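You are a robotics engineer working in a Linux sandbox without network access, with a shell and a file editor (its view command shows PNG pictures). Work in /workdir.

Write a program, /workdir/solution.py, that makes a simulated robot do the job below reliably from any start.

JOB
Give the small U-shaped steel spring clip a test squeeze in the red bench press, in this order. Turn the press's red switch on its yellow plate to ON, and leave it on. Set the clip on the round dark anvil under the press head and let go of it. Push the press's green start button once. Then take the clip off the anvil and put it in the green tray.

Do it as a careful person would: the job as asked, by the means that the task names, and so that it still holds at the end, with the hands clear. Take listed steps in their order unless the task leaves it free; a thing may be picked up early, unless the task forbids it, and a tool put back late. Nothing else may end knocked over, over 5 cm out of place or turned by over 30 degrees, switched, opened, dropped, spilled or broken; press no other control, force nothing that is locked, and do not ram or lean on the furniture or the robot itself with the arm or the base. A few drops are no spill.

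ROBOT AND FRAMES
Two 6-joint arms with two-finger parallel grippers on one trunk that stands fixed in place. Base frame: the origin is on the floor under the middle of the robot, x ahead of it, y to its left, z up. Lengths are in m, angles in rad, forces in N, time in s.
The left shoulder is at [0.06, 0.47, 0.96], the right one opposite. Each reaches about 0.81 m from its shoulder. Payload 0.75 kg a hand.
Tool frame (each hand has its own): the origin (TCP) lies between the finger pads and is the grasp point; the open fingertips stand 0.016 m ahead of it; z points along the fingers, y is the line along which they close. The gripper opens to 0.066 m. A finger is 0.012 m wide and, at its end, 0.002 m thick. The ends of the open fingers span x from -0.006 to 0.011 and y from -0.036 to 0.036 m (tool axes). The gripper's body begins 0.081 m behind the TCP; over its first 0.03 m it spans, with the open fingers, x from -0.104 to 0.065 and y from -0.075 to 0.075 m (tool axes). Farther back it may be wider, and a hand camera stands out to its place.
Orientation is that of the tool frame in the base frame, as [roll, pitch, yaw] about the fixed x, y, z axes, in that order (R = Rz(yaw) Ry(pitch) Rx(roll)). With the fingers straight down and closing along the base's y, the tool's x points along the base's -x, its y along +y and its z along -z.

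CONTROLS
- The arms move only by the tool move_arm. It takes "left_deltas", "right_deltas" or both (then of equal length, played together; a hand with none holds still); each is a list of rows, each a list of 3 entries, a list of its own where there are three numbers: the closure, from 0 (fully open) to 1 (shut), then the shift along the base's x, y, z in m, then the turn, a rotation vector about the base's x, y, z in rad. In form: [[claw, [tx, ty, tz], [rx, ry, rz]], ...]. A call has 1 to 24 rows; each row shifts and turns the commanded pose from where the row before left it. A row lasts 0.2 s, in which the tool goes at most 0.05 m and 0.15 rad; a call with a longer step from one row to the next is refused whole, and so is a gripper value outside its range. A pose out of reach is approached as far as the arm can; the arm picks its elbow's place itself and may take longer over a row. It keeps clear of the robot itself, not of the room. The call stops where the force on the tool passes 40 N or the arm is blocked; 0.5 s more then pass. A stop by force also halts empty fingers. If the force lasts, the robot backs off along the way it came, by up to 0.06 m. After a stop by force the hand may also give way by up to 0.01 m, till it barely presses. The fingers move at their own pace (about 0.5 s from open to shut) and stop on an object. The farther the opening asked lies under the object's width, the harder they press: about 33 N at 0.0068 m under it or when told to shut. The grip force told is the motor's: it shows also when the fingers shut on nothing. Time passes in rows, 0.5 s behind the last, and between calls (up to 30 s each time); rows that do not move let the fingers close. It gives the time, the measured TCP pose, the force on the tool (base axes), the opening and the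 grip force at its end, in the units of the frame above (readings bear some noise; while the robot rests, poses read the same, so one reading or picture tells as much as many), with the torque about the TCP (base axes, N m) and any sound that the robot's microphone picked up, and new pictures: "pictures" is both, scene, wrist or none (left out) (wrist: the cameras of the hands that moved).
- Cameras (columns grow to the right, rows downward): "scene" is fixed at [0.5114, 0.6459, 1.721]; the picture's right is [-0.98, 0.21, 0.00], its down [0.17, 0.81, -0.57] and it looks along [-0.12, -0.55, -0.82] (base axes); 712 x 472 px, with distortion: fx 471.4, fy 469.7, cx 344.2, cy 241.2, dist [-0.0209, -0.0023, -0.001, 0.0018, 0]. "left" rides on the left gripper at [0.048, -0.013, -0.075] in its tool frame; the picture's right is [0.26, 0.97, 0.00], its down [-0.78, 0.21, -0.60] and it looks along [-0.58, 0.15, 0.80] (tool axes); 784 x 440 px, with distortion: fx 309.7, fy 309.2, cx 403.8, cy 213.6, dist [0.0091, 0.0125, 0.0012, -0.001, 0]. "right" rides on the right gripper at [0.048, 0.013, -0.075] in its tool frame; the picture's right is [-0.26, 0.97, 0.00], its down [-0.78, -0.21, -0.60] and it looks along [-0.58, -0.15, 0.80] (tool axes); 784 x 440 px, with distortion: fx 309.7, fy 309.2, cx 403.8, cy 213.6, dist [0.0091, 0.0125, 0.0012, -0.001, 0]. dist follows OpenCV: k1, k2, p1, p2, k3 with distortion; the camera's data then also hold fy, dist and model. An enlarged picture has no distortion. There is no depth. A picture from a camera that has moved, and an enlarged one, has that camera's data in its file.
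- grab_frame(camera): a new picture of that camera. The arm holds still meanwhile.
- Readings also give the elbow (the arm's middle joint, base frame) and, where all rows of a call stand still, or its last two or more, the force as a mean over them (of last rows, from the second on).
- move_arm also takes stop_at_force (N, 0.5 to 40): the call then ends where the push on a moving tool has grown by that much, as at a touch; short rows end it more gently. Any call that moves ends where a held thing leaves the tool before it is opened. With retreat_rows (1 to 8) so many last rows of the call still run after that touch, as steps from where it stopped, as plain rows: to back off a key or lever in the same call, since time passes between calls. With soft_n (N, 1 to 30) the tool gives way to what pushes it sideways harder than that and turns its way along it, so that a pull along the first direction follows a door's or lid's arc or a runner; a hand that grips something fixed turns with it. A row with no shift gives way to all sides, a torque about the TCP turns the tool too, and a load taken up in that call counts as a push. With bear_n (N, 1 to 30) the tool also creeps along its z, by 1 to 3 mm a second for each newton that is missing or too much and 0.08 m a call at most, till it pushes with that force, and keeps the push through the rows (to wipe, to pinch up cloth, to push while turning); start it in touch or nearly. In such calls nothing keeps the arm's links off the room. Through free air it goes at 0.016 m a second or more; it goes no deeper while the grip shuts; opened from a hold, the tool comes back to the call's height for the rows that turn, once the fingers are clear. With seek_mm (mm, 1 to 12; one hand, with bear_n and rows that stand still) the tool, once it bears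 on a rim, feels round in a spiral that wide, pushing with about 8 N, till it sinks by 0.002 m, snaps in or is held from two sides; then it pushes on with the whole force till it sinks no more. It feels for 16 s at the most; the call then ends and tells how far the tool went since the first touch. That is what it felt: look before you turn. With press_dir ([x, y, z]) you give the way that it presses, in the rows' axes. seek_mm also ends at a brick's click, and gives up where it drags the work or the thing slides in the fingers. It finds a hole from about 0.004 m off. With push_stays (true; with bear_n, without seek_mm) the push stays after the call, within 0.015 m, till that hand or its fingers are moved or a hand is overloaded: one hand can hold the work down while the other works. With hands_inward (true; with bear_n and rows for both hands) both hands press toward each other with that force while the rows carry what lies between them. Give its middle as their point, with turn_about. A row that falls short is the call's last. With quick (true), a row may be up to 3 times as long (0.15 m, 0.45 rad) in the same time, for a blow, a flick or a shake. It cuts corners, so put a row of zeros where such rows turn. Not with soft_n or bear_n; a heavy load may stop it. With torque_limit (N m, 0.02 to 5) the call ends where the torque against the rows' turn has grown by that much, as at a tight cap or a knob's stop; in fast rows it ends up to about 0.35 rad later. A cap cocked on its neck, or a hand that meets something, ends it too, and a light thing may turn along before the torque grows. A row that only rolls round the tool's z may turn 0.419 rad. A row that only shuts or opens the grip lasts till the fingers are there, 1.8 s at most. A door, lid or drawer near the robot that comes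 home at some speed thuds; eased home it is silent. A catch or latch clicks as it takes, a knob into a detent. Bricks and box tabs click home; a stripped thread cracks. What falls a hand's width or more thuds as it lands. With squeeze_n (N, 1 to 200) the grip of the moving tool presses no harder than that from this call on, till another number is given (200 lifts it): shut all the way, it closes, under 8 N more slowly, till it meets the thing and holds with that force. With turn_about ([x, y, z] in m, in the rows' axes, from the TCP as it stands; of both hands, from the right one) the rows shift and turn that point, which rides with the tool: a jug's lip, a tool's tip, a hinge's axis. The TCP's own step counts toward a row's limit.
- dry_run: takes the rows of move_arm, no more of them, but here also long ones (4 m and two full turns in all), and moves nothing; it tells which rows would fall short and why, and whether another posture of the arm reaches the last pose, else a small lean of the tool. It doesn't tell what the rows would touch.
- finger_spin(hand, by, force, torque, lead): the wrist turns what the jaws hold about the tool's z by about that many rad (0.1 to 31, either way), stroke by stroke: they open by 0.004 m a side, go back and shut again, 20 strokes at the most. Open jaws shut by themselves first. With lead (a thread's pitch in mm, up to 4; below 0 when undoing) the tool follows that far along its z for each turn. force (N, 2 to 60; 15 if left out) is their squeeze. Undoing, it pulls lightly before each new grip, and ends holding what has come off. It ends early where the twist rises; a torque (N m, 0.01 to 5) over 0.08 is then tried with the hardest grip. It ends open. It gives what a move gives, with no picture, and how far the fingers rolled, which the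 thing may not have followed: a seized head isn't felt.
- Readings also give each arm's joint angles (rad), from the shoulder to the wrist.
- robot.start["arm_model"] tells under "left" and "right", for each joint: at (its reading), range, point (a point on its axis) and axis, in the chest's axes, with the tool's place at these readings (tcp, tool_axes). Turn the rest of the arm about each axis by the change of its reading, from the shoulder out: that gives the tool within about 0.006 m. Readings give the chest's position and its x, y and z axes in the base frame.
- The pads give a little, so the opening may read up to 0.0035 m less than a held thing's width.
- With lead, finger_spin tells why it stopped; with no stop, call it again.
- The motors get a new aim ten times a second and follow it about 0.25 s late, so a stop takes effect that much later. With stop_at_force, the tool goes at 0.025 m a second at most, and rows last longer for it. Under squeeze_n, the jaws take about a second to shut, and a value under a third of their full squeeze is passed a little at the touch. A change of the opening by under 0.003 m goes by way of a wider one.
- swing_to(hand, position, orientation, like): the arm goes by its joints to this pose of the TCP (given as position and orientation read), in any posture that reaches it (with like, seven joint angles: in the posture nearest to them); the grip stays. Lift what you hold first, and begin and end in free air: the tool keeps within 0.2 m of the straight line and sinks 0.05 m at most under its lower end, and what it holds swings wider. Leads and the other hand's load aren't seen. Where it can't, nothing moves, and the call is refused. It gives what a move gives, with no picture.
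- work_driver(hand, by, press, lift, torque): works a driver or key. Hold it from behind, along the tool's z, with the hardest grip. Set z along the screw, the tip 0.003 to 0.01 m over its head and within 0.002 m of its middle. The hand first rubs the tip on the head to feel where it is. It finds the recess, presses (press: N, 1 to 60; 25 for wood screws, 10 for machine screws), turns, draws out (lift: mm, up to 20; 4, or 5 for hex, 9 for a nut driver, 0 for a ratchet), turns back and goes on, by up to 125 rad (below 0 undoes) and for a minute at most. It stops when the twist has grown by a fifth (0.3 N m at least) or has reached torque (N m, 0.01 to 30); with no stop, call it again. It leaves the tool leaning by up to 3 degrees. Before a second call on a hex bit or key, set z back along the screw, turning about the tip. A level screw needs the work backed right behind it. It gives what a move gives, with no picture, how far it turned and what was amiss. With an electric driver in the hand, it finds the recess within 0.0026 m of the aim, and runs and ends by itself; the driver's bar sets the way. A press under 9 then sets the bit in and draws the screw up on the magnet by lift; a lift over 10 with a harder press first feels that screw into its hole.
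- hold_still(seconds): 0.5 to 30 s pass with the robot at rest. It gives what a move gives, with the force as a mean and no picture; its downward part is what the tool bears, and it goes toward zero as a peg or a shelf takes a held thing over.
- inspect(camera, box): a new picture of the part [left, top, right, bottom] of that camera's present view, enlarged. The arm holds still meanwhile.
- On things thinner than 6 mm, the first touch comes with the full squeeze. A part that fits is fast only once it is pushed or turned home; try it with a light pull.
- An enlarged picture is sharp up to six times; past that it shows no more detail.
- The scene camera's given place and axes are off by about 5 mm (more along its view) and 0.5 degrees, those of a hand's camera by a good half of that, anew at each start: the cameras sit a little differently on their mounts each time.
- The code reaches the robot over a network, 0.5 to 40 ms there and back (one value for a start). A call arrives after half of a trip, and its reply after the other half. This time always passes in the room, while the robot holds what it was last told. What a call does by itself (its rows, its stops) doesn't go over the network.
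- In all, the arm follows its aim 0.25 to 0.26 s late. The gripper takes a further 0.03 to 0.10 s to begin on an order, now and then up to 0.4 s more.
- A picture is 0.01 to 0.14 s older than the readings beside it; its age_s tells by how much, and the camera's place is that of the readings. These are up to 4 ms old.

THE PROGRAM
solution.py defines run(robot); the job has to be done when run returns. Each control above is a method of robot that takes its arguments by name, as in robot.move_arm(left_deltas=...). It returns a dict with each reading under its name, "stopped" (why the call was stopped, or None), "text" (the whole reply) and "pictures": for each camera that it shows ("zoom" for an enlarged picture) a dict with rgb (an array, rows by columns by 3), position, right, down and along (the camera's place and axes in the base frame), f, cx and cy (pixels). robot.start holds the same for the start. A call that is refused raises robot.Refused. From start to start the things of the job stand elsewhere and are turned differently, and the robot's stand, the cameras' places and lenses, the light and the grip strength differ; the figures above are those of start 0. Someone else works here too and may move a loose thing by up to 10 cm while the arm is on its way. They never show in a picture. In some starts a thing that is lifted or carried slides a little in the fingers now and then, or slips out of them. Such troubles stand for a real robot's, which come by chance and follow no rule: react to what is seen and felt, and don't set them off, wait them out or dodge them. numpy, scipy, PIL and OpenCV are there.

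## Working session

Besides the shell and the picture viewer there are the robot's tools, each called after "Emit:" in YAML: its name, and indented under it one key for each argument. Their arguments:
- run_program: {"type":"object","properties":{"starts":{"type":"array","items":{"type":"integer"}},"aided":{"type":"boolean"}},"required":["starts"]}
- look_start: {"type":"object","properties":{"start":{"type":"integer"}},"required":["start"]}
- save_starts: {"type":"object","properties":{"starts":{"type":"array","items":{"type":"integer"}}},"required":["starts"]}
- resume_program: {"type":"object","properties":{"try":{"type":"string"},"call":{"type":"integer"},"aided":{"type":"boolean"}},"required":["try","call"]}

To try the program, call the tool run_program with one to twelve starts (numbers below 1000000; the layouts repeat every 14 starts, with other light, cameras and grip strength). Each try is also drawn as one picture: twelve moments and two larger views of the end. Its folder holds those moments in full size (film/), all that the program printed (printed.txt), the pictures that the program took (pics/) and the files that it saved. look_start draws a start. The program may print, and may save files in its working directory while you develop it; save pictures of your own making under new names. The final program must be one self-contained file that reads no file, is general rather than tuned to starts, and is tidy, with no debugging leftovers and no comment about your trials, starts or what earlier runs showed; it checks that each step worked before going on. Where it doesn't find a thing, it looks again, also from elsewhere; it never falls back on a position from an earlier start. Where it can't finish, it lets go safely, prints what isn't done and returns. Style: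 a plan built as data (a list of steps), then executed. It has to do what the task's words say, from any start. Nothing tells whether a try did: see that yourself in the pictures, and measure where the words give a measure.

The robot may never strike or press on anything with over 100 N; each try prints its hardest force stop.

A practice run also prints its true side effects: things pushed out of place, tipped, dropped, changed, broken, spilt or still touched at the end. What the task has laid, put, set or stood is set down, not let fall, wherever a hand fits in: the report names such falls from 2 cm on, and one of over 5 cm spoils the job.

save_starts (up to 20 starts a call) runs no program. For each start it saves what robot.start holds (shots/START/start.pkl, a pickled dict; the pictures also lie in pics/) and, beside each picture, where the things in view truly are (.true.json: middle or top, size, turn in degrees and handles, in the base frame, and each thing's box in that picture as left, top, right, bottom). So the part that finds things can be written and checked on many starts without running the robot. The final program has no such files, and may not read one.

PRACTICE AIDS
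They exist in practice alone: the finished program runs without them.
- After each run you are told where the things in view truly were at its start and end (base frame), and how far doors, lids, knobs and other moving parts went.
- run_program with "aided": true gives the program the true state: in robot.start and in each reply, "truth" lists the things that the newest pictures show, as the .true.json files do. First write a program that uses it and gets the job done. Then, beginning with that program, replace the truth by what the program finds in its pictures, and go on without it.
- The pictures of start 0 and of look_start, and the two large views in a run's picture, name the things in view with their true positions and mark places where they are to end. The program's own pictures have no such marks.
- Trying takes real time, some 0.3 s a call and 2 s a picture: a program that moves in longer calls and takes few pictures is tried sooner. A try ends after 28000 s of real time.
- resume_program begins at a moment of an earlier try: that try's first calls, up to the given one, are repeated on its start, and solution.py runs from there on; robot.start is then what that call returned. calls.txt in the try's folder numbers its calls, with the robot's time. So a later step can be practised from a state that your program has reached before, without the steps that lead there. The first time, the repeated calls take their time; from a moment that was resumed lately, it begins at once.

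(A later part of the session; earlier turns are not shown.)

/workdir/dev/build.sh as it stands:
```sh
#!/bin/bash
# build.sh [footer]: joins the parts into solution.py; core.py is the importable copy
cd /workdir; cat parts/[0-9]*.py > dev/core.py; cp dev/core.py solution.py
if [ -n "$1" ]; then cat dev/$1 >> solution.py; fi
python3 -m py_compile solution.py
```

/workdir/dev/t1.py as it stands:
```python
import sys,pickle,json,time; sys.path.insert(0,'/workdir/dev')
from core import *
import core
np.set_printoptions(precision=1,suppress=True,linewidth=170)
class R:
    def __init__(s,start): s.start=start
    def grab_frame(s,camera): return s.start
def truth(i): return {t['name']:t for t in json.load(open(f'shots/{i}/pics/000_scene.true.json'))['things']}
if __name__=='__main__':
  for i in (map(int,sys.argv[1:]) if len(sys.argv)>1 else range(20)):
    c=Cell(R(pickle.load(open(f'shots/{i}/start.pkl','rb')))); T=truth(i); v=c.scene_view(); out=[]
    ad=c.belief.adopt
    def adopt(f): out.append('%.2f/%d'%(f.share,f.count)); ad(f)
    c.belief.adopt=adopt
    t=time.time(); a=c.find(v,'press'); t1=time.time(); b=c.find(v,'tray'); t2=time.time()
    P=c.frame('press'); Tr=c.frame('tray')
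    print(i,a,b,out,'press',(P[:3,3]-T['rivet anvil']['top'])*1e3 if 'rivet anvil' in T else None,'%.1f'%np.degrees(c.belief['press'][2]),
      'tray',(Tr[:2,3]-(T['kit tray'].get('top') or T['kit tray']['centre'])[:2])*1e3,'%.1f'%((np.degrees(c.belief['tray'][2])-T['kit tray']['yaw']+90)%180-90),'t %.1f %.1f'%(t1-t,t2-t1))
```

```bash
cd /workdir && cat parts/6_job.py; cat dev/foot.py dev/spy.py dev/replay.py dev/tb.py dev/ed.py
```

```text
# ---------------------------------------------------------------- the job

ATTEMPTS = 8
# The way of the shut fingers, from the bar's middle, as they push its upper end over from OFF to ON.
SWITCH_SWEEP = np.array([(0, 0.034, 0.011), (0, 0.023, 0.014), (0, 0.018, 0.018), (0, 0.012, 0.022), (0, 0.004, 0.025),
                         (0, -0.003, 0.024), (0, -0.006, 0.022), (0, -0.009, 0.019)])


class Job:
    """The steps. Each looks at how things stand, so it can be made again after trouble."""

    def __init__(self, robot):
        self.robot, self.cell = robot, Cell(robot)
        self.sighted = set()                    # sides of the arms whose errors have been measured
        self.active = None                      # the arm at work
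        self.started, self.idle_gap = False, 1  # whether the button has been pushed; the gap under the resting ram

    # Moving about and looking

    def park(self, arm, heading=0.0):
        goal = pose(position=arm.shoulder + (0.18, 0, 0.21)) @ pointing(heading, deg(90))
        move, spin = difference(arm.tool, goal)
        if norm(move) > 0.06 or norm(spin) > 0.3:
            travel(self.cell, arm, goal, 0.03)

    def engage(self, arm):
        """Clear the other arm away, and measure this one's errors before it goes near anything."""
        for other in self.cell.arms:
            if other is not arm:
                self.park(other)
        self.active = arm
        if arm.side not in self.sighted:
            front = apply(self.cell.frame("press"), [(-0.05, 0, 0)])[0]
            if not any(self.cell.sight_press(view) for view in self.look_round(arm, front, 0.22, deg(50), 3)):
                raise Trouble(f"the {arm.side} hand's camera does not find the press")
            self.sighted.add(arm.side)

    def look_round(self, arm, target, distance, dip, count):
        """Pictures of a point from several sides."""
        tools, cost = viewpoints(self.cell, arm, target, distance, dip)
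        eyes = (tools @ inv(arm.lens))[:, :3, 3]
        for _ in range(count):
            if np.isfinite(cost).any():
                best = np.argmin(cost)
                travel(self.cell, arm, tools[best], 0.02)
                yield self.cell.hand_view(arm)
                cost[norm(eyes - eyes[best], axis=1) < 0.1] = np.inf

    def look_at_press(self, arm):
        view = self.cell.hand_view(arm)
        if not self.cell.sight_press(view):
            raise Trouble("the press is not seen where it should be")
        return view

    def look_at_clip(self, arm):
        view = self.cell.hand_view(arm)
        self.cell.sight_press(view.without([CLIP_BOX], self.cell.placer(view, "clip")(self.cell.belief), 4))
        if not self.cell.spot_clip(view, self.cell.spot("clip"), 0.024):
            raise Trouble("the clip is not where it should be")

    def overviews(self):
        """Pictures of the whole bench: from the fixed camera, then from those on the hands."""
        yield self.cell.scene_view()
        for arm, heading in itertools.product(self.cell.arms, deg([-50, 0, 50])):
            self.park(arm, heading)
            yield self.cell.hand_view(arm)

    def search_from_afar(self, area):
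        cell = self.cell
        for arm in cell.arms:
            self.park(arm)
        for radius, reach in ((0.15, 0.125), (0.05, 0.012)):
            view = cell.scene_view(area, radius)
            if view is None or not cell.spot_clip(view, area, reach):
                cell.known.discard("clip")
                return False
            area = cell.spot("clip")
        return True

    def search_by_hand(self, area):
        cell = self.cell
        arm = min(cell.arms, key=lambda a: viewpoints(cell, a, area, 0.18, deg(70))[1].min())
        self.engage(arm)
        for view in self.look_round(arm, area, 0.18, deg(70), 2):
            cell.sight_press(view)
            if cell.spot_clip(view, area, 0.125):
                return True
        return False

    def locate_clip(self):
        """Look for the clip where it was last, then all over the bench."""
        cell, ways = self.cell, (self.search_from_afar, self.search_by_hand)
        areas = apply(cell.frame("press"), np.stack(grid([-0.08, 0.14], np.arange(-0.22, 0.7, 0.22), [BENCH]), -1))
        last = [cell.spot("clip")] if cell.belief["clip"].any() else []
        areas = areas[np.argsort(norm(areas - (last or [areas[2]])[0], axis=1))]
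        if not any(search(area) for group in (last, areas) for search in ways for area in group):
            raise Trouble("the clip is not to be seen")

    # Working the controls

    def line_up(self, runs, surcharge, spare, what):
        """Go before the cheapest of some runs of poses, given in the press's frame; gives the arm and the run."""
        cell = self.cell
        runs = np.concatenate([backed(runs[:, :1]), runs, backed(runs[:, -1:])], 1)
        costs = [pose_costs(cell, arm, cell.frame("press") @ runs, 0, spare) + surcharge + 0.2 * (arm is not self.active)
                 for arm in cell.arms]
        side, best = cheapest(costs, what)
        self.engage(cell.arms[side])
        travel(cell, cell.arms[side], cell.frame("press") @ runs[best, 0])
        return cell.arms[side], runs[best]

    def push(self, arm, run):
        """Take the shut fingers through a run till the control is heard or holds them up, and draw back."""
        run = self.cell.frame("press") @ run
        arm.sounds.clear()
        arm.grip(0)
        arm.reach(run[1])
        with suppress(Trouble):
            for tool in run[2:-1]:
                if not arm.sounds:
                    arm.follow(arm.solve(tool), SLOW, touching=True)
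        arm.follow(arm.line(run[-1]), STEADY)
        arm.grip(OPEN)

    # Handling the clip

    def pick(self, arm, grip):
        cell = self.cell
        self.engage(arm)
        planned = cell.frame("clip")
        travel(cell, arm, backed(planned @ grip.tool))
        for distance in (0.03, None):
            self.look_at_clip(arm)
            found = alike(cell.frame("clip"), planned)
            goal = found @ grip.tool
            runs = np.array([[goal, backed(goal, 0.03)]])
            if (norm(difference(planned, found)[1]) > 0.35
                    or np.isinf(pose_costs(cell, arm, runs, wide_for(grip.width), [CLIP_BOX], 0.006))):
                raise Trouble("the clip lies otherwise than was thought")
            if distance:
                arm.reach(backed(goal, distance), 0.005)
        if wide_for(grip.width) < OPEN:
            arm.grip(wide_for(grip.width))
        arm.reach(goal)
        seat = inv(goal) @ arm.tool
        arm.grip(0)
        cell.known.discard("clip")
        if not arm.grips(grip.width):
            arm.grip(wide_for(grip.width))
            raise Trouble("the fingers missed the clip")
        arm.held = inv(goal @ shift(seat[X, 3], 0, seat[Z, 3]) @ turn(Y, seat[X, Z])) @ cell.frame("clip")
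        arm.width = grip.width
        arm.glide(backed(goal, 0), backed(goal))

    def put(self, arm, place, grip):
        """Set the held clip down at a place given in the press's frame."""
        cell = self.cell
        place = alike(place, place @ grip.tool @ arm.held)
        spot = (cell.frame("press") @ place)[None, :3, 3]
        ground = cell.ground(spot)
        travel(cell, arm, backed(cell.frame("press") @ place @ inv(arm.held)))
        if ground == TRAY_FLOOR:
            cell.follow_tray()
        for distance in (0.025, 0):
            view = cell.hand_view(arm)
            cell.sight_held(arm, view)
            cell.sight_press(view.without([CLIP_BOX], view.tool @ arm.held, 4))
            if cell.ground(spot) != ground:
                raise Trouble("the tray has been moved")
            goal = setting_down(cell, arm, cell.frame("press") @ place)
            arm.reach(backed(goal, distance), 0.005 if distance else 0.0025)
        arm.follow(arm.line(shift(z=-0.003) @ goal), SLOW, touching=True)
        cell.expect_clip(cell.frame("press") @ place)
        arm.held = None
        arm.grip(wide_for(arm.width))
        arm.glide(backed(goal, 0.015), backed(goal))
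        if arm.closure:
            arm.grip(OPEN)
        self.look_at_clip(arm)

    def bring(self, name, targets, surcharge, arrived):
        """Move the clip, in as many transfers as it takes, to one of some poses in a thing's frame."""
        cell = self.cell
        for _ in range(6):
            cell.follow_tray()
            if not cell.holder and "clip" not in cell.known:
                self.locate_clip()
            if not cell.holder and arrived(cell.local(name, [cell.spot("clip")])[0]):
                return
            arm, grip, place = next_transfer(cell, cell.frame(name) @ targets, surcharge)
            place = inv(cell.frame("press")) @ place
            if not cell.holder:
                self.pick(arm, grip)
            self.put(arm, place, grip)
        raise Trouble("the clip does not get there")

    # The steps

    def survey(self):
        cell = self.cell
        cell.find(cell.scene_view(), "press")
        for arm in cell.arms:
            self.park(arm)
        for view in self.overviews():
            cell.find(view, "press")
            if "press" in cell.known and cell.find(view, "tray"):
                return self.locate_clip()
        raise Trouble("the press and the tray are not both to be seen")

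    def switch_on(self):
        def is_on():
            angle = self.cell.switch_angle(self.look_at_press(arm))
            return angle is not None and angle > SWITCH_ON - deg(8)
        heading, dip, roll = grid(deg([-20, -10, 0, 10]), deg([35, 45, 55]), [0, np.pi])
        runs = pose(position=SWITCH + SWITCH_SWEEP) @ (pointing(heading, dip, roll) @ tip_at(0.014))[:, None]
        surcharge = 4 * (heading - deg(-10)) ** 2 + 4 * (dip - deg(45)) ** 2
        arm, run = self.line_up(runs, surcharge, [BAR, KNOB], "turn the switch")
        if not is_on():
            self.push(arm, run)
            if not is_on():
                raise Trouble("the switch is not seen at ON")

    def load(self):
        targets = placements(np.zeros((1, 3)), [UPRIGHT])
        self.bring("press", targets, np.abs(targets[:, Y, X]),
                   lambda spot: self.cell.rest == UPRIGHT and norm(spot[:2]) < 0.007)

    def start_press(self):
        """A push that was heard, or that moved the ram, is never made again."""
        if self.started:
            return
        heading, dip = grid(deg([-10, 0, 10]), deg([20, 25, 30, 35]))
        touch = pose(position=BUTTON) @ pointing(heading, dip) @ tip_at(0)
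        runs = np.stack([shift(x=-0.01) @ touch, shift(x=0.008) @ touch], 1)
        arm, run = self.line_up(runs, 10 * heading ** 2 + dip, [CAP, BEZEL, PRESS_BODY], "push the button")
        self.idle_gap = self.cell.ram_gap(self.look_at_press(arm))
        try:
            self.push(arm, run)
        finally:
            self.started = bool(arm.sounds)
        self.started |= self.cell.ram_gap(self.look_at_press(arm)) < 0.5 * self.idle_gap
        if not self.started:
            raise Trouble("the press has not started")

    def await_ram(self):
        for seconds in (10, 5, 5):
            self.robot.hold_still(seconds=seconds)
            if self.cell.ram_gap(self.look_at_press(self.active)) > 0.85 * self.idle_gap - 0.05:
                return
        raise Trouble("the ram has not risen")

    def unload(self):
        spots = np.stack(grid([-0.08, -0.04, 0, 0.04, 0.08], [-0.035, 0, 0.035], [TRAY_FLOOR]), -1)
        targets = placements(spots, [UPRIGHT])
        self.bring("tray", targets, 5 * norm(targets[:, :2, 3], axis=1),
                   lambda spot: (np.abs(spot) < TRAY_HALF - TRAY_WALL).all())

    def clear_hands(self):
        for arm in self.cell.arms:
            self.park(arm)

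    def recover(self):
        """After trouble: see whether the clip is still held, and draw back out of a tight place."""
        cell, arm = self.cell, self.active
        if arm is None:
            return
        arm.sore.append(arm.joints)
        if arm.held is not None:
            place, arm.held = arm.tool @ arm.held, None
            arm.grip(0)
            if arm.grips(arm.width):
                arm.held = inv(arm.tool) @ place
            else:
                cell.expect_clip(place)
        if clearance(cell, arm, arm.joints[None], arm.opening, held=arm.held) < 0.035:
            path = arm.line(backed(arm.tool))
            arm.follow(np.vstack([arm.joints, path[np.isfinite(path).all(1)]]), SLOW)
        if arm.held is None and arm.closure:
            arm.grip(OPEN)

    def let_go(self):
        """Set a held clip down, on a free spot if that can be done, and take the hands away."""
        cell = self.cell
        with suppress(Exception):
            self.recover()
            if cell.holder:
                spots = inv(cell.frame("press")) @ placements(free_spots(cell), range(len(RESTS)))
                self.bring("press", spots, 0, lambda spot: True)
        arm = cell.holder
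        if arm:
            points = apply(arm.tool @ arm.held, CLIP_SKIN)
            with suppress(Trouble):
                arm.glide(shift(z=(cell.bench + cell.ground(points) - points[:, Z]).max()) @ arm.tool)
            arm.held = None
            arm.grip(OPEN)
        with suppress(Trouble):
            self.recover()
            self.clear_hands()


PLAN = [("find the press, the tray and the clip", Job.survey),
        ("turn the switch to ON", Job.switch_on),
        ("set the clip on the anvil", Job.load),
        ("push the start button", Job.start_press),
        ("wait for the ram to rise", Job.await_ram),
        ("put the clip in the tray", Job.unload),
        ("clear the hands", Job.clear_hands)]


def run(robot):
    job = Job(robot)
    for number, (name, step) in enumerate(PLAN):
        for attempt in range(ATTEMPTS):
            try:
                if attempt:
                    job.recover()
                step(job)
                break
            except Exception as trouble:
                print(f"Trouble, trying to {name}: {trouble}.")
        else:
            job.let_go()
            print("Not done:", "; ".join(name for name, _ in PLAN[number:]))
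            return
    print("Done.")


# ==== development footer
import sys as _sys
_sys.path.insert(0, "/workdir/dev")
import spy as _spy
_run = run
def run(robot):
    _spy.go(globals(), _run, robot)
"""Development logging: writes log.txt and log.pkl (pictures, state, truth) into the run folder."""
import pickle,time,copy,traceback,numpy as np
def go(G,run,robot):
    np.set_printoptions(precision=1,suppress=True,linewidth=200)
    f=open('log.txt','w'); t0=time.time(); S=dict(n=0,pic=0,truth={},last=None,clock=0,job=None); recs=[]
    def L(*a): print('%4.0f c%-3d %5.1f'%(time.time()-t0,S['n'],S['clock']),*a,file=f); f.flush()
    def note(r):
        for t in r.get('truth') or []: S['truth'][t['name']]=t
        S['clock']=r.get('clock',S['clock'])
    note(robot.start)
    class Proxy:
        start=robot.start; Refused=robot.Refused
        def __getattr__(s,name):
            def call(**k):
                r=getattr(robot,name)(**k); S['n']+=1; note(r)
                if r.get('pictures'): S['pic']+=1; S['last']=list(r['pictures'].values())[0]
                if name in('move_arm','hold_still'):
                    extra={k2:v for k2,v in r.items() if not k2.startswith(('left','right','chest')) and k2 not in('clock','text','truth','pictures','stops so far') and v}
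                    h='left' if 'left_deltas' in k else 'right'; rows=k.get(h+'_deltas',[])
                    L('    ',name,h[0],len(rows),'claw %.2f'%(rows[-1][0] if rows else 0),'w %.1f'%(1e3*r[h+'_gripper_width']),'F',np.array(r[h+'_ft_force']),extra or '')
                return r
            return call
    Cell,Job,Arm=G['Cell'],G['Job'],G['Arm']
    def state(c): return dict(mean=c.belief.mean.copy(),cov=c.belief.cov.copy(),known=set(c.known),rest=c.rest,support=c.support,arms=[{k:copy.copy(getattr(a,k)) for k in('reading','opening','held','lens','lens_error')} for a in c.arms])
    def cliperr(c):
        t=S['truth'].get('u-shaped spacer'); a=S['truth'].get('rivet anvil')
        if not t or not a or 'top' not in a: return 'at %s'%(c.frame('clip')[:3,3]*1e3)
        e=c.local('press',[c.frame('clip')[:3,3]])[0]-(np.array(t['centre'])-a['top'])
        return 'err %s yaw %.1f (true %s %s tilt %s)'%(e*1e3,(np.degrees(c.belief['clip'][2]-c.belief['press'][2])-t['yaw']+180)%360-180,(np.array(t['centre'])-a['top'])*1e3,t['yaw'],t.get('tilt'))
    def wrap(cls,name,after,before=None):
        if not hasattr(cls,name) and not (isinstance(cls,dict) and name in cls): return
        fn=cls[name] if isinstance(cls,dict) else getattr(cls,name)
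        def w(*a,**k):
            pre=before(*a,**k) if before else None; t=time.time()
            r=fn(*a,**k)
            if after: after(r,pre,time.time()-t,*a,**k)
            return r
        if isinstance(cls,dict): cls[name]=w
        else: setattr(cls,name,w)
    def viewed(r,pre,t,c,*a,**k):
        if r is not None: r.pic=S['last']; r.no=S['pic']; r.side=a[0].side if a and hasattr(a[0],'side') else None; r.truth=copy.deepcopy(S['truth'])
    wrap(Cell,'scene_view',viewed); wrap(Cell,'hand_view',viewed)
    def rec(kind,view,pre,args,res): recs.append(dict(kind=kind,pic=view.pic,no=view.no,side=view.side,state=pre,args=args,res=res,truth=view.truth,hidden=np.packbits(view.hidden)))
    wrap(Cell,'find',lambda r,pre,t,c,v,n:(rec('find',v,pre,n,r),L('find',n,'#%d'%v.no,r,c.belief[n]*[1e3,1e3,57.3],'t%.1f'%t)),lambda c,*a:state(c))
    last={}
    wrap(G['Belief'],'fit',lambda r,*a,**k:last.setdefault('fits',[]).append(r))
    def sp(r,pre,t,c,v):
        rec('press',v,pre,None,r); arm=[a for a in c.arms if a.side==v.side][0]; b=copy.copy(c.belief); b.mean=pre['mean']
        rel=lambda b:(np.linalg.inv(c.frame('press',b))@arm.forward(arm.reading+b[arm.side]))
        m,s=G['difference'](rel(b),rel(c.belief))
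        L('press #%d'%v.no,r,['%.2f/%d'%(x.share,x.count) for x in last['fits'][-2:]],'moved',m*1e3,np.degrees(s),'dq',np.degrees(c.belief[arm.side]),'lens',arm.lens_error[:3,3]*1e3,'t%.1f'%t)
    wrap(Cell,'sight_press',sp,lambda c,*a:state(c))
    def q(c):
        fs=last.pop('cfits',[]); f=max(fs,key=G['quality']) if fs else None
        return 'q %.2f %.2f %d'%((G['quality'](f),f.share,f.count) if f else (0,0,0))
    wrap(G,'fit_clip',lambda r,*a,**k:last.setdefault('cfits',[]).append(r))
    wrap(G,'cheapest',lambda r,pre,t,costs,what:last.__setitem__('total',np.min(costs)))
    wrap(Cell,'spot_clip',lambda r,pre,t,c,v,*a,**k:(rec('clip',v,pre,a,r),L('clip #%d'%v.no,v.side,r,q(c),'rest',c.rest,cliperr(c) if r else '','t%.1f'%t)),lambda c,*a,**k:state(c))
    def sh(r,pre,t,c,arm,v):
        rec('held',v,pre,None,r); h=pre['arms'][c.arms.index(arm)]['held']; m,s=G['difference'](h,arm.held); L('held #%d'%v.no,r,q(c),'slid',m*1e3,np.degrees(s),'t%.1f'%t)
    wrap(Cell,'sight_held',sh,lambda c,*a:state(c))
    wrap(Cell,'switch_angle',lambda r,pre,t,c,v:(rec('switch',v,pre,None,r),L('switch #%d'%v.no,None if r is None else round(np.degrees(r)),'true',S['truth'].get('rivet press power switch',{}).get('now'))),lambda c,*a:state(c))
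    wrap(Cell,'ram_gap',lambda r,pre,t,c,v:L('ram gap %.2f'%r,'true',S['truth'].get('rivet snap',{}).get('now')))
    wrap(Cell,'follow_tray',lambda r,pre,t,c:L('tray',c.belief['tray']*[1e3,1e3,57.3],['%.2f/%d'%(x.share,x.count) for x in last['fits'][-1:]],'t%.1f'%t))
    def d(arm,T): return '(%.2f,%.2f,%.2f) h%.0f d%.0f q%s'%(*T[:3,3],np.degrees(np.arctan2(T[1,2],T[0,2])),np.degrees(np.arcsin(-T[2,2])),np.degrees(arm.solve(T)).round().astype(int))
    wrap(G,'next_transfer',lambda r,pre,t,c,*a:L('PLAN',r[0].side,'w%.0f'%(r[1].width*1e3),d(r[0],c.frame('clip')@r[1].tool),'->',d(r[0],r[2]@r[1].tool),'tot %.1f t%.1f'%(last['total'],t)))
    wrap(G,'travel',None,lambda c,arm,goal,*a,**k:L('travel',arm.side,d(arm,goal)))
    def st(r,pre,t,arm,goal,*a):
        m,s=G['difference'](arm.tool,goal); L('  settled',m*1e3,np.degrees(s))
    wrap(Arm,'settle',st)
    moves=[]
    def fo(r,pre,t,arm,path,pace,touching=False):
        aim=np.atleast_2d(path)[-1]-arm.belief[arm.side]; moves.append(dict(side=arm.side,aim=aim,c0=pre[0],r0=pre[1],c1=arm.command,r1=arm.reading,touching=touching,n=S['n']))
        if touching: L('   touch err',np.degrees(aim-arm.reading),G['difference'](arm.tool,arm.forward(np.atleast_2d(path)[-1]))[0]*1e3,{k[-9:]:v.get('now') for k,v in S['truth'].items() if k.startswith('rivet') and 'now' in v})
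    wrap(Arm,'follow',fo,lambda arm,*a,**k:(arm.command,arm.reading))
    for n in('pick','put','locate_clip','recover','search_by_hand','let_go'): wrap(Job,n,None,lambda *a,n=n,**k:L('==',n))
    saves={}
    def dump(job):
        c=job.cell
        return copy.deepcopy(dict(cell={k:v for k,v in vars(c).items() if k not in('robot','arms','scene','belief')},mean=c.belief.mean,cov=c.belief.cov,
            arms=[{k:v for k,v in vars(a).items() if k not in('robot','belief')} for a in c.arms],job={k:v for k,v in vars(job).items() if k not in('robot','cell','active')}))
    import os
    if os.path.exists('/workdir/dev/resume.txt') and robot.start.get('clock',0)>0:
        run_name,call=open('/workdir/dev/resume.txt').read().split(); old=pickle.load(open(f'/workdir/runs/{run_name}/log.pkl','rb')); name,sv=old['saves'][int(call)]
        Proxy.start=old['start']; note(old['start']); note(robot.start); init=Job.__init__
        def init2(job,r):
            init(job,r); c=job.cell; vars(c).update(sv['cell']); c.belief.mean,c.belief.cov=sv['mean'],sv['cov']; vars(job).update(sv['job'])
            for a,v in zip(c.arms,sv['arms']): vars(a).update(v)
        Job.__init__=init2; del G['PLAN'][:[p[0] for p in G['PLAN']].index(name)]; S['n']=int(call); del old
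    for i,step in enumerate(G['PLAN']):
        def w(job,*a,fn=step[1],name=step[0]):
            L('=====',name); saves[S['n']]=(name,dump(job))
            return fn(job,*a)
        G['PLAN'][i]=(step[0],w,*step[2:])
    def pr(*a):
        import sys
        L('PRINT',*a); print(*a); e=sys.exc_info()[1]
        if e is not None and not isinstance(e,G['Trouble']): L(traceback.format_exc()); print('BUG',traceback.format_exc()[-400:])
    G['print']=pr
    try: run(Proxy())
    except Exception: L(traceback.format_exc()); print(traceback.format_exc()[-600:])
    finally:
        L('end'); pickle.dump(dict(start=Proxy.start,recs=recs,moves=moves,saves=saves),open('log.pkl','wb'))
import sys,pickle,time,os; sys.path.insert(0,'/workdir/dev')
from dr import *
import core
np.set_printoptions(precision=1,suppress=True,linewidth=190)
class R:
    def __init__(s,start): s.start=start
def load(run):
    log=pickle.load(open(f'/workdir/runs/{run}/log.pkl','rb')); log['cell']=Cell(R(log['start'])); return log
def restore(log,rec):
    c=log['cell']; st=rec['state']; c.belief.mean,c.belief.cov=st['mean'].copy(),st['cov'].copy(); c.known=set(st['known']); c.rest,c.support=st['rest'],st['support']
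    for a,v in zip(c.arms,st['arms']): vars(a).update(v)
    v=View(rec['pic']); v.hidden=np.unpackbits(rec['hidden'])[:v.hidden.size].reshape(v.hidden.shape).copy(); arm=None
    if rec['side']:
        arm=[a for a in c.arms if a.side==rec['side']][0]; reading=arm.reading; v.tool=arm.lens_error@arm.lens
        v.eye=lambda b: arm.forward(reading+b[arm.side])@inv(v.tool)
    else: v.eye=lambda b: v.told@twist(b['scene'])
    return c,v,arm
def mont(ims,cols,scale=1):
    w=int(max(i.size[0] for i in ims)*scale);h=int(max(i.size[1] for i in ims)*scale)
    M=Image.new('RGB',(w*cols,h*((len(ims)+cols-1)//cols)))
    for k,i in enumerate(ims): M.paste(i.resize((int(i.size[0]*scale),int(i.size[1]*scale)),Image.LANCZOS),((k%cols)*w,(k//cols)*h))
    M.save('/tmp/v.png')
if __name__=='__main__':
    ims=[]
    for spec in sys.argv[1:]:
        run,nos=spec.split(':'); log=load(run)
        for no in nos.split(','):
            for rec in [r for r in log['recs'] if r['no']==int(no) and r['kind'] in('clip','held')]:
                c,v,arm=restore(log,rec)
                if rec['kind']=='clip': ok=c.spot_clip(v,*rec["args"][:2]); T=c.placer(v,'clip')(c.belief)
                else: ok=c.sight_held(arm,v); T=v.tool@arm.held
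                print(no,rec['kind'],ok,'grain %.1f'%v.grain,c.belief['clip']*[1e3,1e3,57.3])
                v.rgb=np.where(v.hidden[...,None]>0,v.rgb*.6+(0,0,60),v.rgb).astype(np.uint8)
                ims.append(Image.fromarray(v.rgb)); ims.append(draw_match(v,clip_borders(v),T,2,3,280,None))
    mont(ims,2 if len(ims)<6 else 4,1 if len(ims)<6 else .62)
import sys,re
for run in sys.argv[1:]:
    txt=open(f'{run}/log.txt').read(); calls=[l.split() for l in open(f'{run}/calls.txt') if l[0].isdigit()]
    rows=[int(m) for m in re.findall(r'move_arm [lr] (\d+)',txt)]; total=float(calls[-1][1]); pics=sum(c[3] in('grab_frame','inspect') for c in calls)
    steps=[(float(a),b) for a,b in re.findall(r'c\d+ +([\d.]+) ===== (\w+)',txt)]
    push=re.search(r'c\d+ +([\d.]+) +touch err.*button\': 0.00[1-9]',txt)
    print(run[5:],'total %.0f: rows %.0f (%d), call tails %.0f (%d), pics %d, rest %.0f'%(total,sum(rows)*.2,sum(rows),len(rows)*.5,len(rows),pics,total-sum(rows)*.2-len(rows)*.5),'| push',push and push.group(1),' '.join('%s@%.0f'%(b,a) for a,b in steps[1:]))
def sub(f,a,b):
    s=open(f).read(); assert s.count(a)==1,(f,a,s.count(a)); open(f,'w').write(s.replace(a,b))
```

```bash
cd /workdir && cat dev/t20.py dev/t5.py dev/t3.py dev/dr.py | cut -c1-260; ls runs; ls runs/014* runs/015* | head -60; nproc; python3 -c "import numpy, cv2; print(numpy.__version__, cv2.__version__); numpy.show_config()" 2>&1 | grep -i -E "^[0-9]|name|openblas config" | head; python3 -c "import threadpoolctl" 
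```

```text
from replay import *
import cProfile,pstats
log=load('014_start9'); pr=cProfile.Profile(); T={}
def tm(k,f):
    t=time.process_time(); r=f(); T.setdefault(k,[]).append(time.process_time()-t); return r
for rec in log['recs']:
    c,v,arm=restore(log,rec); tm('View',lambda:View(rec['pic']))
    pr.enable()
    if rec['kind']=='press':
        tm('press',lambda:c.sight_press(v))
        if arm.opening>.065: w=View(rec['pic']); tm('lens',lambda:c.adjust_lens(arm,w))
    if rec['kind']=='clip': tm('clip',lambda:c.spot_clip(v,*rec['args'][:2]))
    if rec['kind']=='held': tm('held',lambda:c.sight_held(arm,v))
    if rec['kind']=='find': tm('find',lambda:c.find(v,rec['args']))
    pr.disable()
for k,v in T.items(): print(k,len(v),'%.1f'%sum(v),np.round(v,2)[:14].tolist())
pstats.Stats(pr).sort_stats('tottime').print_stats(14)
from t1 import *
def truecell(i):
    c=Cell(R(pickle.load(open(f'shots/{i}/start.pkl','rb')))); T=truth(i)
    a=T['rivet anvil']['top'] if 'rivet anvil' in T else np.array(T['rivet snap']['centre']); t=T['kit tray']; p=t.get('top') or t['centre']; u=T['u-shaped spacer']
    c.belief['press'][:]=a[0],a[1],0; c.belief['tray'][:]=p[0],p[1],deg(t['yaw']); c.belief['clip'][:]=*u['centre'][:2],deg(u['yaw']); c.known={'press','tray','clip'}
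    return c
def desc(c,arm,g,P):
    o=[]
    for F in (c.frame('clip'),P):
        T=F@g.tool; q=arm.solve(T); o.append('(%.2f,%.2f) h%4.0f d%3.0f %s s%.1f c%2.0f'%(T[0,3],T[1,3],np.degrees(np.arctan2(T[1,2],T[0,2])),np.degrees(np.arcsin(-T[2,2])),'F' if T[2,0]>0 else 'U',arm.strain(q),1e3*clearance(c,arm,q,wide_for(g.width),[CLIP_BO
    return f'{arm.side[0]} w{g.width*1e3:.0f} k{g.cost} '+' -> '.join(o)
def setclip(c,P):
    c.rest=int(np.argmax(RESTS[:,2,:3]@P[2,:3])); F=P@inv(RESTS[c.rest]); c.belief['clip'][:]=flat(F); c.support=F[2,3]-c.bench
if __name__=='__main__':
  for i in (map(int,sys.argv[1:]) if len(sys.argv)>1 else range(14)):
    c=truecell(i); print('start',i,c.belief['press'][:2]*100,len(free_spots(c)))
    anv=placements(c.frame('press')[None,:3,3],[UPRIGHT])
    tr=placements(apply(c.frame('tray'),np.stack(grid([-0.08,0,0.08],[-0.035,0.035],[TRAY_FLOOR]),-1)),[UPRIGHT])
    for tg in (anv,tr):
        for k in range(5):
            t=time.time()
            try: arm,g,P=next_transfer(c,tg,0)
            except Trouble as e: print('  ',e); setclip(c,tg[0]); break
            print('  ',desc(c,arm,g,P),'t %.1f'%(time.time()-t)); setclip(c,P)
            if (np.abs(tg-P).max((1,2))<1e-6).any(): break
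from t1 import *
from dr import *
for i,run in ((8,'003_start8'),(16,'003_start16'),(18,'003_start18'),(15,'002_start15')):
    c=Cell(R(pickle.load(open(f'shots/{i}/start.pkl','rb')))); T=truth(i); v=c.scene_view(); c.find(v,'press'); c.find(v,'tray')
    o=pickle.load(open(f'runs/{run}/out.pkl','rb')); t=[x for x in o[2]['truth'] if x['name'].startswith('u-')][0]
    for z,d,r in ((c.robot.start['pictures']['scene'],0,.15),(o[2]['pictures']['zoom'],0,.15),(o[2]['pictures']['zoom'],0.001,.02),(o[1]['pictures']['zoom'],-0.25,0.12),(o[0]['pictures']['zoom'],-0.25,0.12)):
        c.robot.inspect=lambda **k:{'pictures':{'zoom':z}}
        m=np.array(t['centre'])+[0,d,0]; v=c.scene_view(m,0.1); t0=time.time(); ok=c.spot_clip(v,m,r)
        print(i,d,ok,'q %.2f %.2f %d'%tuple(x or 0 for x in c.quality),'grain %.1f'%v.grain,c.rest,(c.frame('clip')[:3,3]-t['centre'])*1e3,'%.1f'%((np.degrees(c.belief['clip'][2])-t['yaw']+180)%360-180),'t %.1f'%(time.time()-t0))
from core import *
from PIL import Image
def draw_match(v,match,T,reach=2,scale=5,half=None,out='/tmp/a.png'):
    P,n,tg,ok=match(T,reach); px=v.pixels(apply(T,P)); m=((px-tg)*n).sum(1)
    im=cv2.resize(v.rgb,None,fx=scale,fy=scale,interpolation=cv2.INTER_CUBIC)
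    for u,o,e in zip(px,ok,m): cv2.circle(im,tuple(((u+.5)*scale-.5).round().astype(int)),1 if scale>1 else 0,(0,255,0) if o and abs(e)<1.3 else (255,255,0) if o else (255,0,0),-1)
    im=Image.fromarray(im)
    if half and len(px):
        a=((px.min(0)+px.max(0))/2*scale).astype(int); im=im.crop((a[0]-half,a[1]-half,a[0]+half,a[1]+half))
    if out: im.save(out)
    return im
002_start15
003_start16
003_start18
003_start8
004_start0
005_start16
005_start2
005_start9
006_start3
007_start0
008_start0
009_start0
009_start1
010_start0
010_start1
011_start0
011_start1
012_start1
013_start2
013_start3
013_start4
013_start5
013_start6
013_start7
014_start10
014_start11
014_start12
014_start13
014_start4
014_start8
014_start9
015_start20
015_start21
015_start22
015_start23
015_start24
015_start25
015_start26
015_start27
015_start28
015_start29
015_start30
015_start31
016_start21
017_start21
018_start0
018_start1
runs/014_start10:
calls.txt
film
film.png
log.pkl
log.txt
pics
printed.txt
solution.py

runs/014_start11:
calls.txt
film
film.png
log.pkl
log.txt
pics
printed.txt
solution.py

runs/014_start12:
calls.txt
film
film.png
log.pkl
log.txt
pics
printed.txt
solution.py

runs/014_start13:
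calls.txt
film
film.png
log.pkl
log.txt
pics
printed.txt
solution.py

runs/014_start4:
calls.txt
film
film.png
log.pkl
log.txt
pics
printed.txt
solution.py

runs/014_start8:
calls.txt
film
film.png
log.pkl
log.txt
pics
printed.txt
solution.py

2
2.3.5 4.12.0
      "name": "gcc",
      "name": "cython",
      "name": "gcc",
      "name": "scipy-openblas",
      "openblas configuration": "OpenBLAS 0.3.30  USE64BITINT DYNAMIC_ARCH NO_AFFINITY Haswell MAX_THREADS=64",
      "name": "scipy-openblas",
      "openblas configuration": "OpenBLAS 0.3.30  USE64BITINT DYNAMIC_ARCH NO_AFFINITY Haswell MAX_THREADS=64",Traceback (most recent call last):
  File "<string>", line 1, in <module>
    import threadpoolctl
ModuleNotFoundError: No module named 'threadpoolctl'
```

```bash
cd /workdir && bash dev/build.sh foot.py && cp -r parts /tmp/parts_v4 && python3 dev/t20.py 2>&1 | cut -c1-150 | head -40; python3 dev/tb.py runs/014_start* runs/015_start2[0-2] runs/015_start3*
```

```text
View 54 6.3 [0.11, 0.11, 0.11, 0.09, 0.09, 0.12, 0.12, 0.11, 0.11, 0.13, 0.11, 0.12, 0.11, 0.11]
find 3 3.5 [1.44, 1.44, 0.64]
clip 14 17.6 [5.3, 0.81, 0.85, 0.9, 0.79, 0.87, 0.96, 1.02, 0.83, 0.89, 1.01, 0.91, 1.22, 1.28]
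press 27 25.4 [1.22, 0.91, 0.99, 1.07, 0.96, 0.92, 0.8, 0.76, 0.74, 0.95, 0.88, 1.08, 1.03, 1.28]
lens 19 1.5 [0.05, 0.07, 0.07, 0.05, 0.06, 0.07, 0.07, 0.07, 0.08, 0.08, 0.08, 0.09, 0.08, 0.09]
held 8 4.5 [0.52, 0.51, 0.56, 0.56, 0.47, 0.48, 0.72, 0.68]
         7492704 function calls (7484238 primitive calls) in 44.491 seconds

   Ordered by: internal time
   List reduced from 363 to 14 due to restriction <14>

   ncalls  tottime  percall  cumtime  percall filename:lineno(function)
     2454    5.872    0.002    9.113    0.004 /workdir/dev/core.py:132(first_hit)
   198685    5.751    0.000    5.751    0.000 {method 'reduce' of 'numpy.ufunc' objects}
       39    2.606    0.067    9.568    0.245 /workdir/dev/core.py:596(clip_scores)
     7949    2.077    0.000    2.819    0.000 /workdir/dev/core.py:98(beads)
    44418    1.621    0.000    1.621    0.000 /workdir/dev/core.py:436(pixels)
    50361    1.412    0.000    1.657    0.000 /workdir/dev/core.py:66(apply)
     7368    1.310    0.000    7.712    0.001 /workdir/dev/core.py:543(clip_outline)
    13711    1.039    0.000    1.769    0.000 /workdir/dev/core.py:442(at)
     1700    0.794    0.000    0.794    0.000 /workdir/dev/core.py:575(sharpness)
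    60803    0.734    0.000    1.608    0.000 /workdir/dev/core.py:41(turn)
      335    0.723    0.002   20.325    0.061 /workdir/dev/core.py:682(fit)


014_start10 total 334: rows 128 (640), call tails 52 (105), pics 41, rest 154 | push 206.1 turn@11 set@74 push@190 wait@209 put@221 clear@323
014_start11 total 303: rows 119 (594), call tails 49 (98), pics 39, rest 135 | push 184.1 turn@12 set@61 push@167 wait@187 put@199 clear@296
014_start12 total 306: rows 115 (577), call tails 46 (93), pics 38, rest 144 | push 166.7 turn@11 set@52 push@150 wait@170 put@182 clear@299
014_start13 total 401: rows 147 (736), call tails 60 (120), pics 43, rest 194 | push 195.5 turn@11 set@51 push@179 wait@198 put@210 put@315 clear@394
014_start4 total 368: rows 155 (774), call tails 56 (113), pics 38, rest 157 | push 208.2 turn@10 set@51 push@194 wait@211 put@223 clear@362
014_start8 total 324: rows 107 (533), call tails 47 (94), pics 38, rest 171 | push 171.2 turn@10 set@50 push@154 wait@174 put@186 clear@318
014_start9 total 316: rows 122 (610), call tails 48 (97), pics 38, rest 145 | push 185.3 turn@10 set@52 push@168 wait@189 put@201 clear@309
015_start20 total 3009: rows 407 (2037), call tails 187 (374), pics 256, rest 2415 | push None find@497 turn@821 set@870 set@903 set@1287 set@1713 set@2111 set@2514 set@2658 set@2831
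015_start21 total 570: rows 129 (646), call tails 52 (105), pics 47, rest 388 | push 367.6 turn@75 set@108 push@341 wait@372 put@386 clear@560
015_start22 total 513: rows 117 (583), call tails 50 (100), pics 42, rest 346 | push 278.5 turn@10 set@47 set@119 push@225 wait@283 put@303 clear@504
015_start30 total 419: rows 109 (545), call tails 49 (98), pics 34, rest 261 | push 150.7 turn@13 turn@59 set@87 push@134 wait@154 put@166 clear@406
015_start31 total 425: rows 135 (675), call tails 48 (95), pics 37, rest 242 | push 176.6 turn@12 set@49 set@80 push@149 wait@180 put@192 clear@411
```

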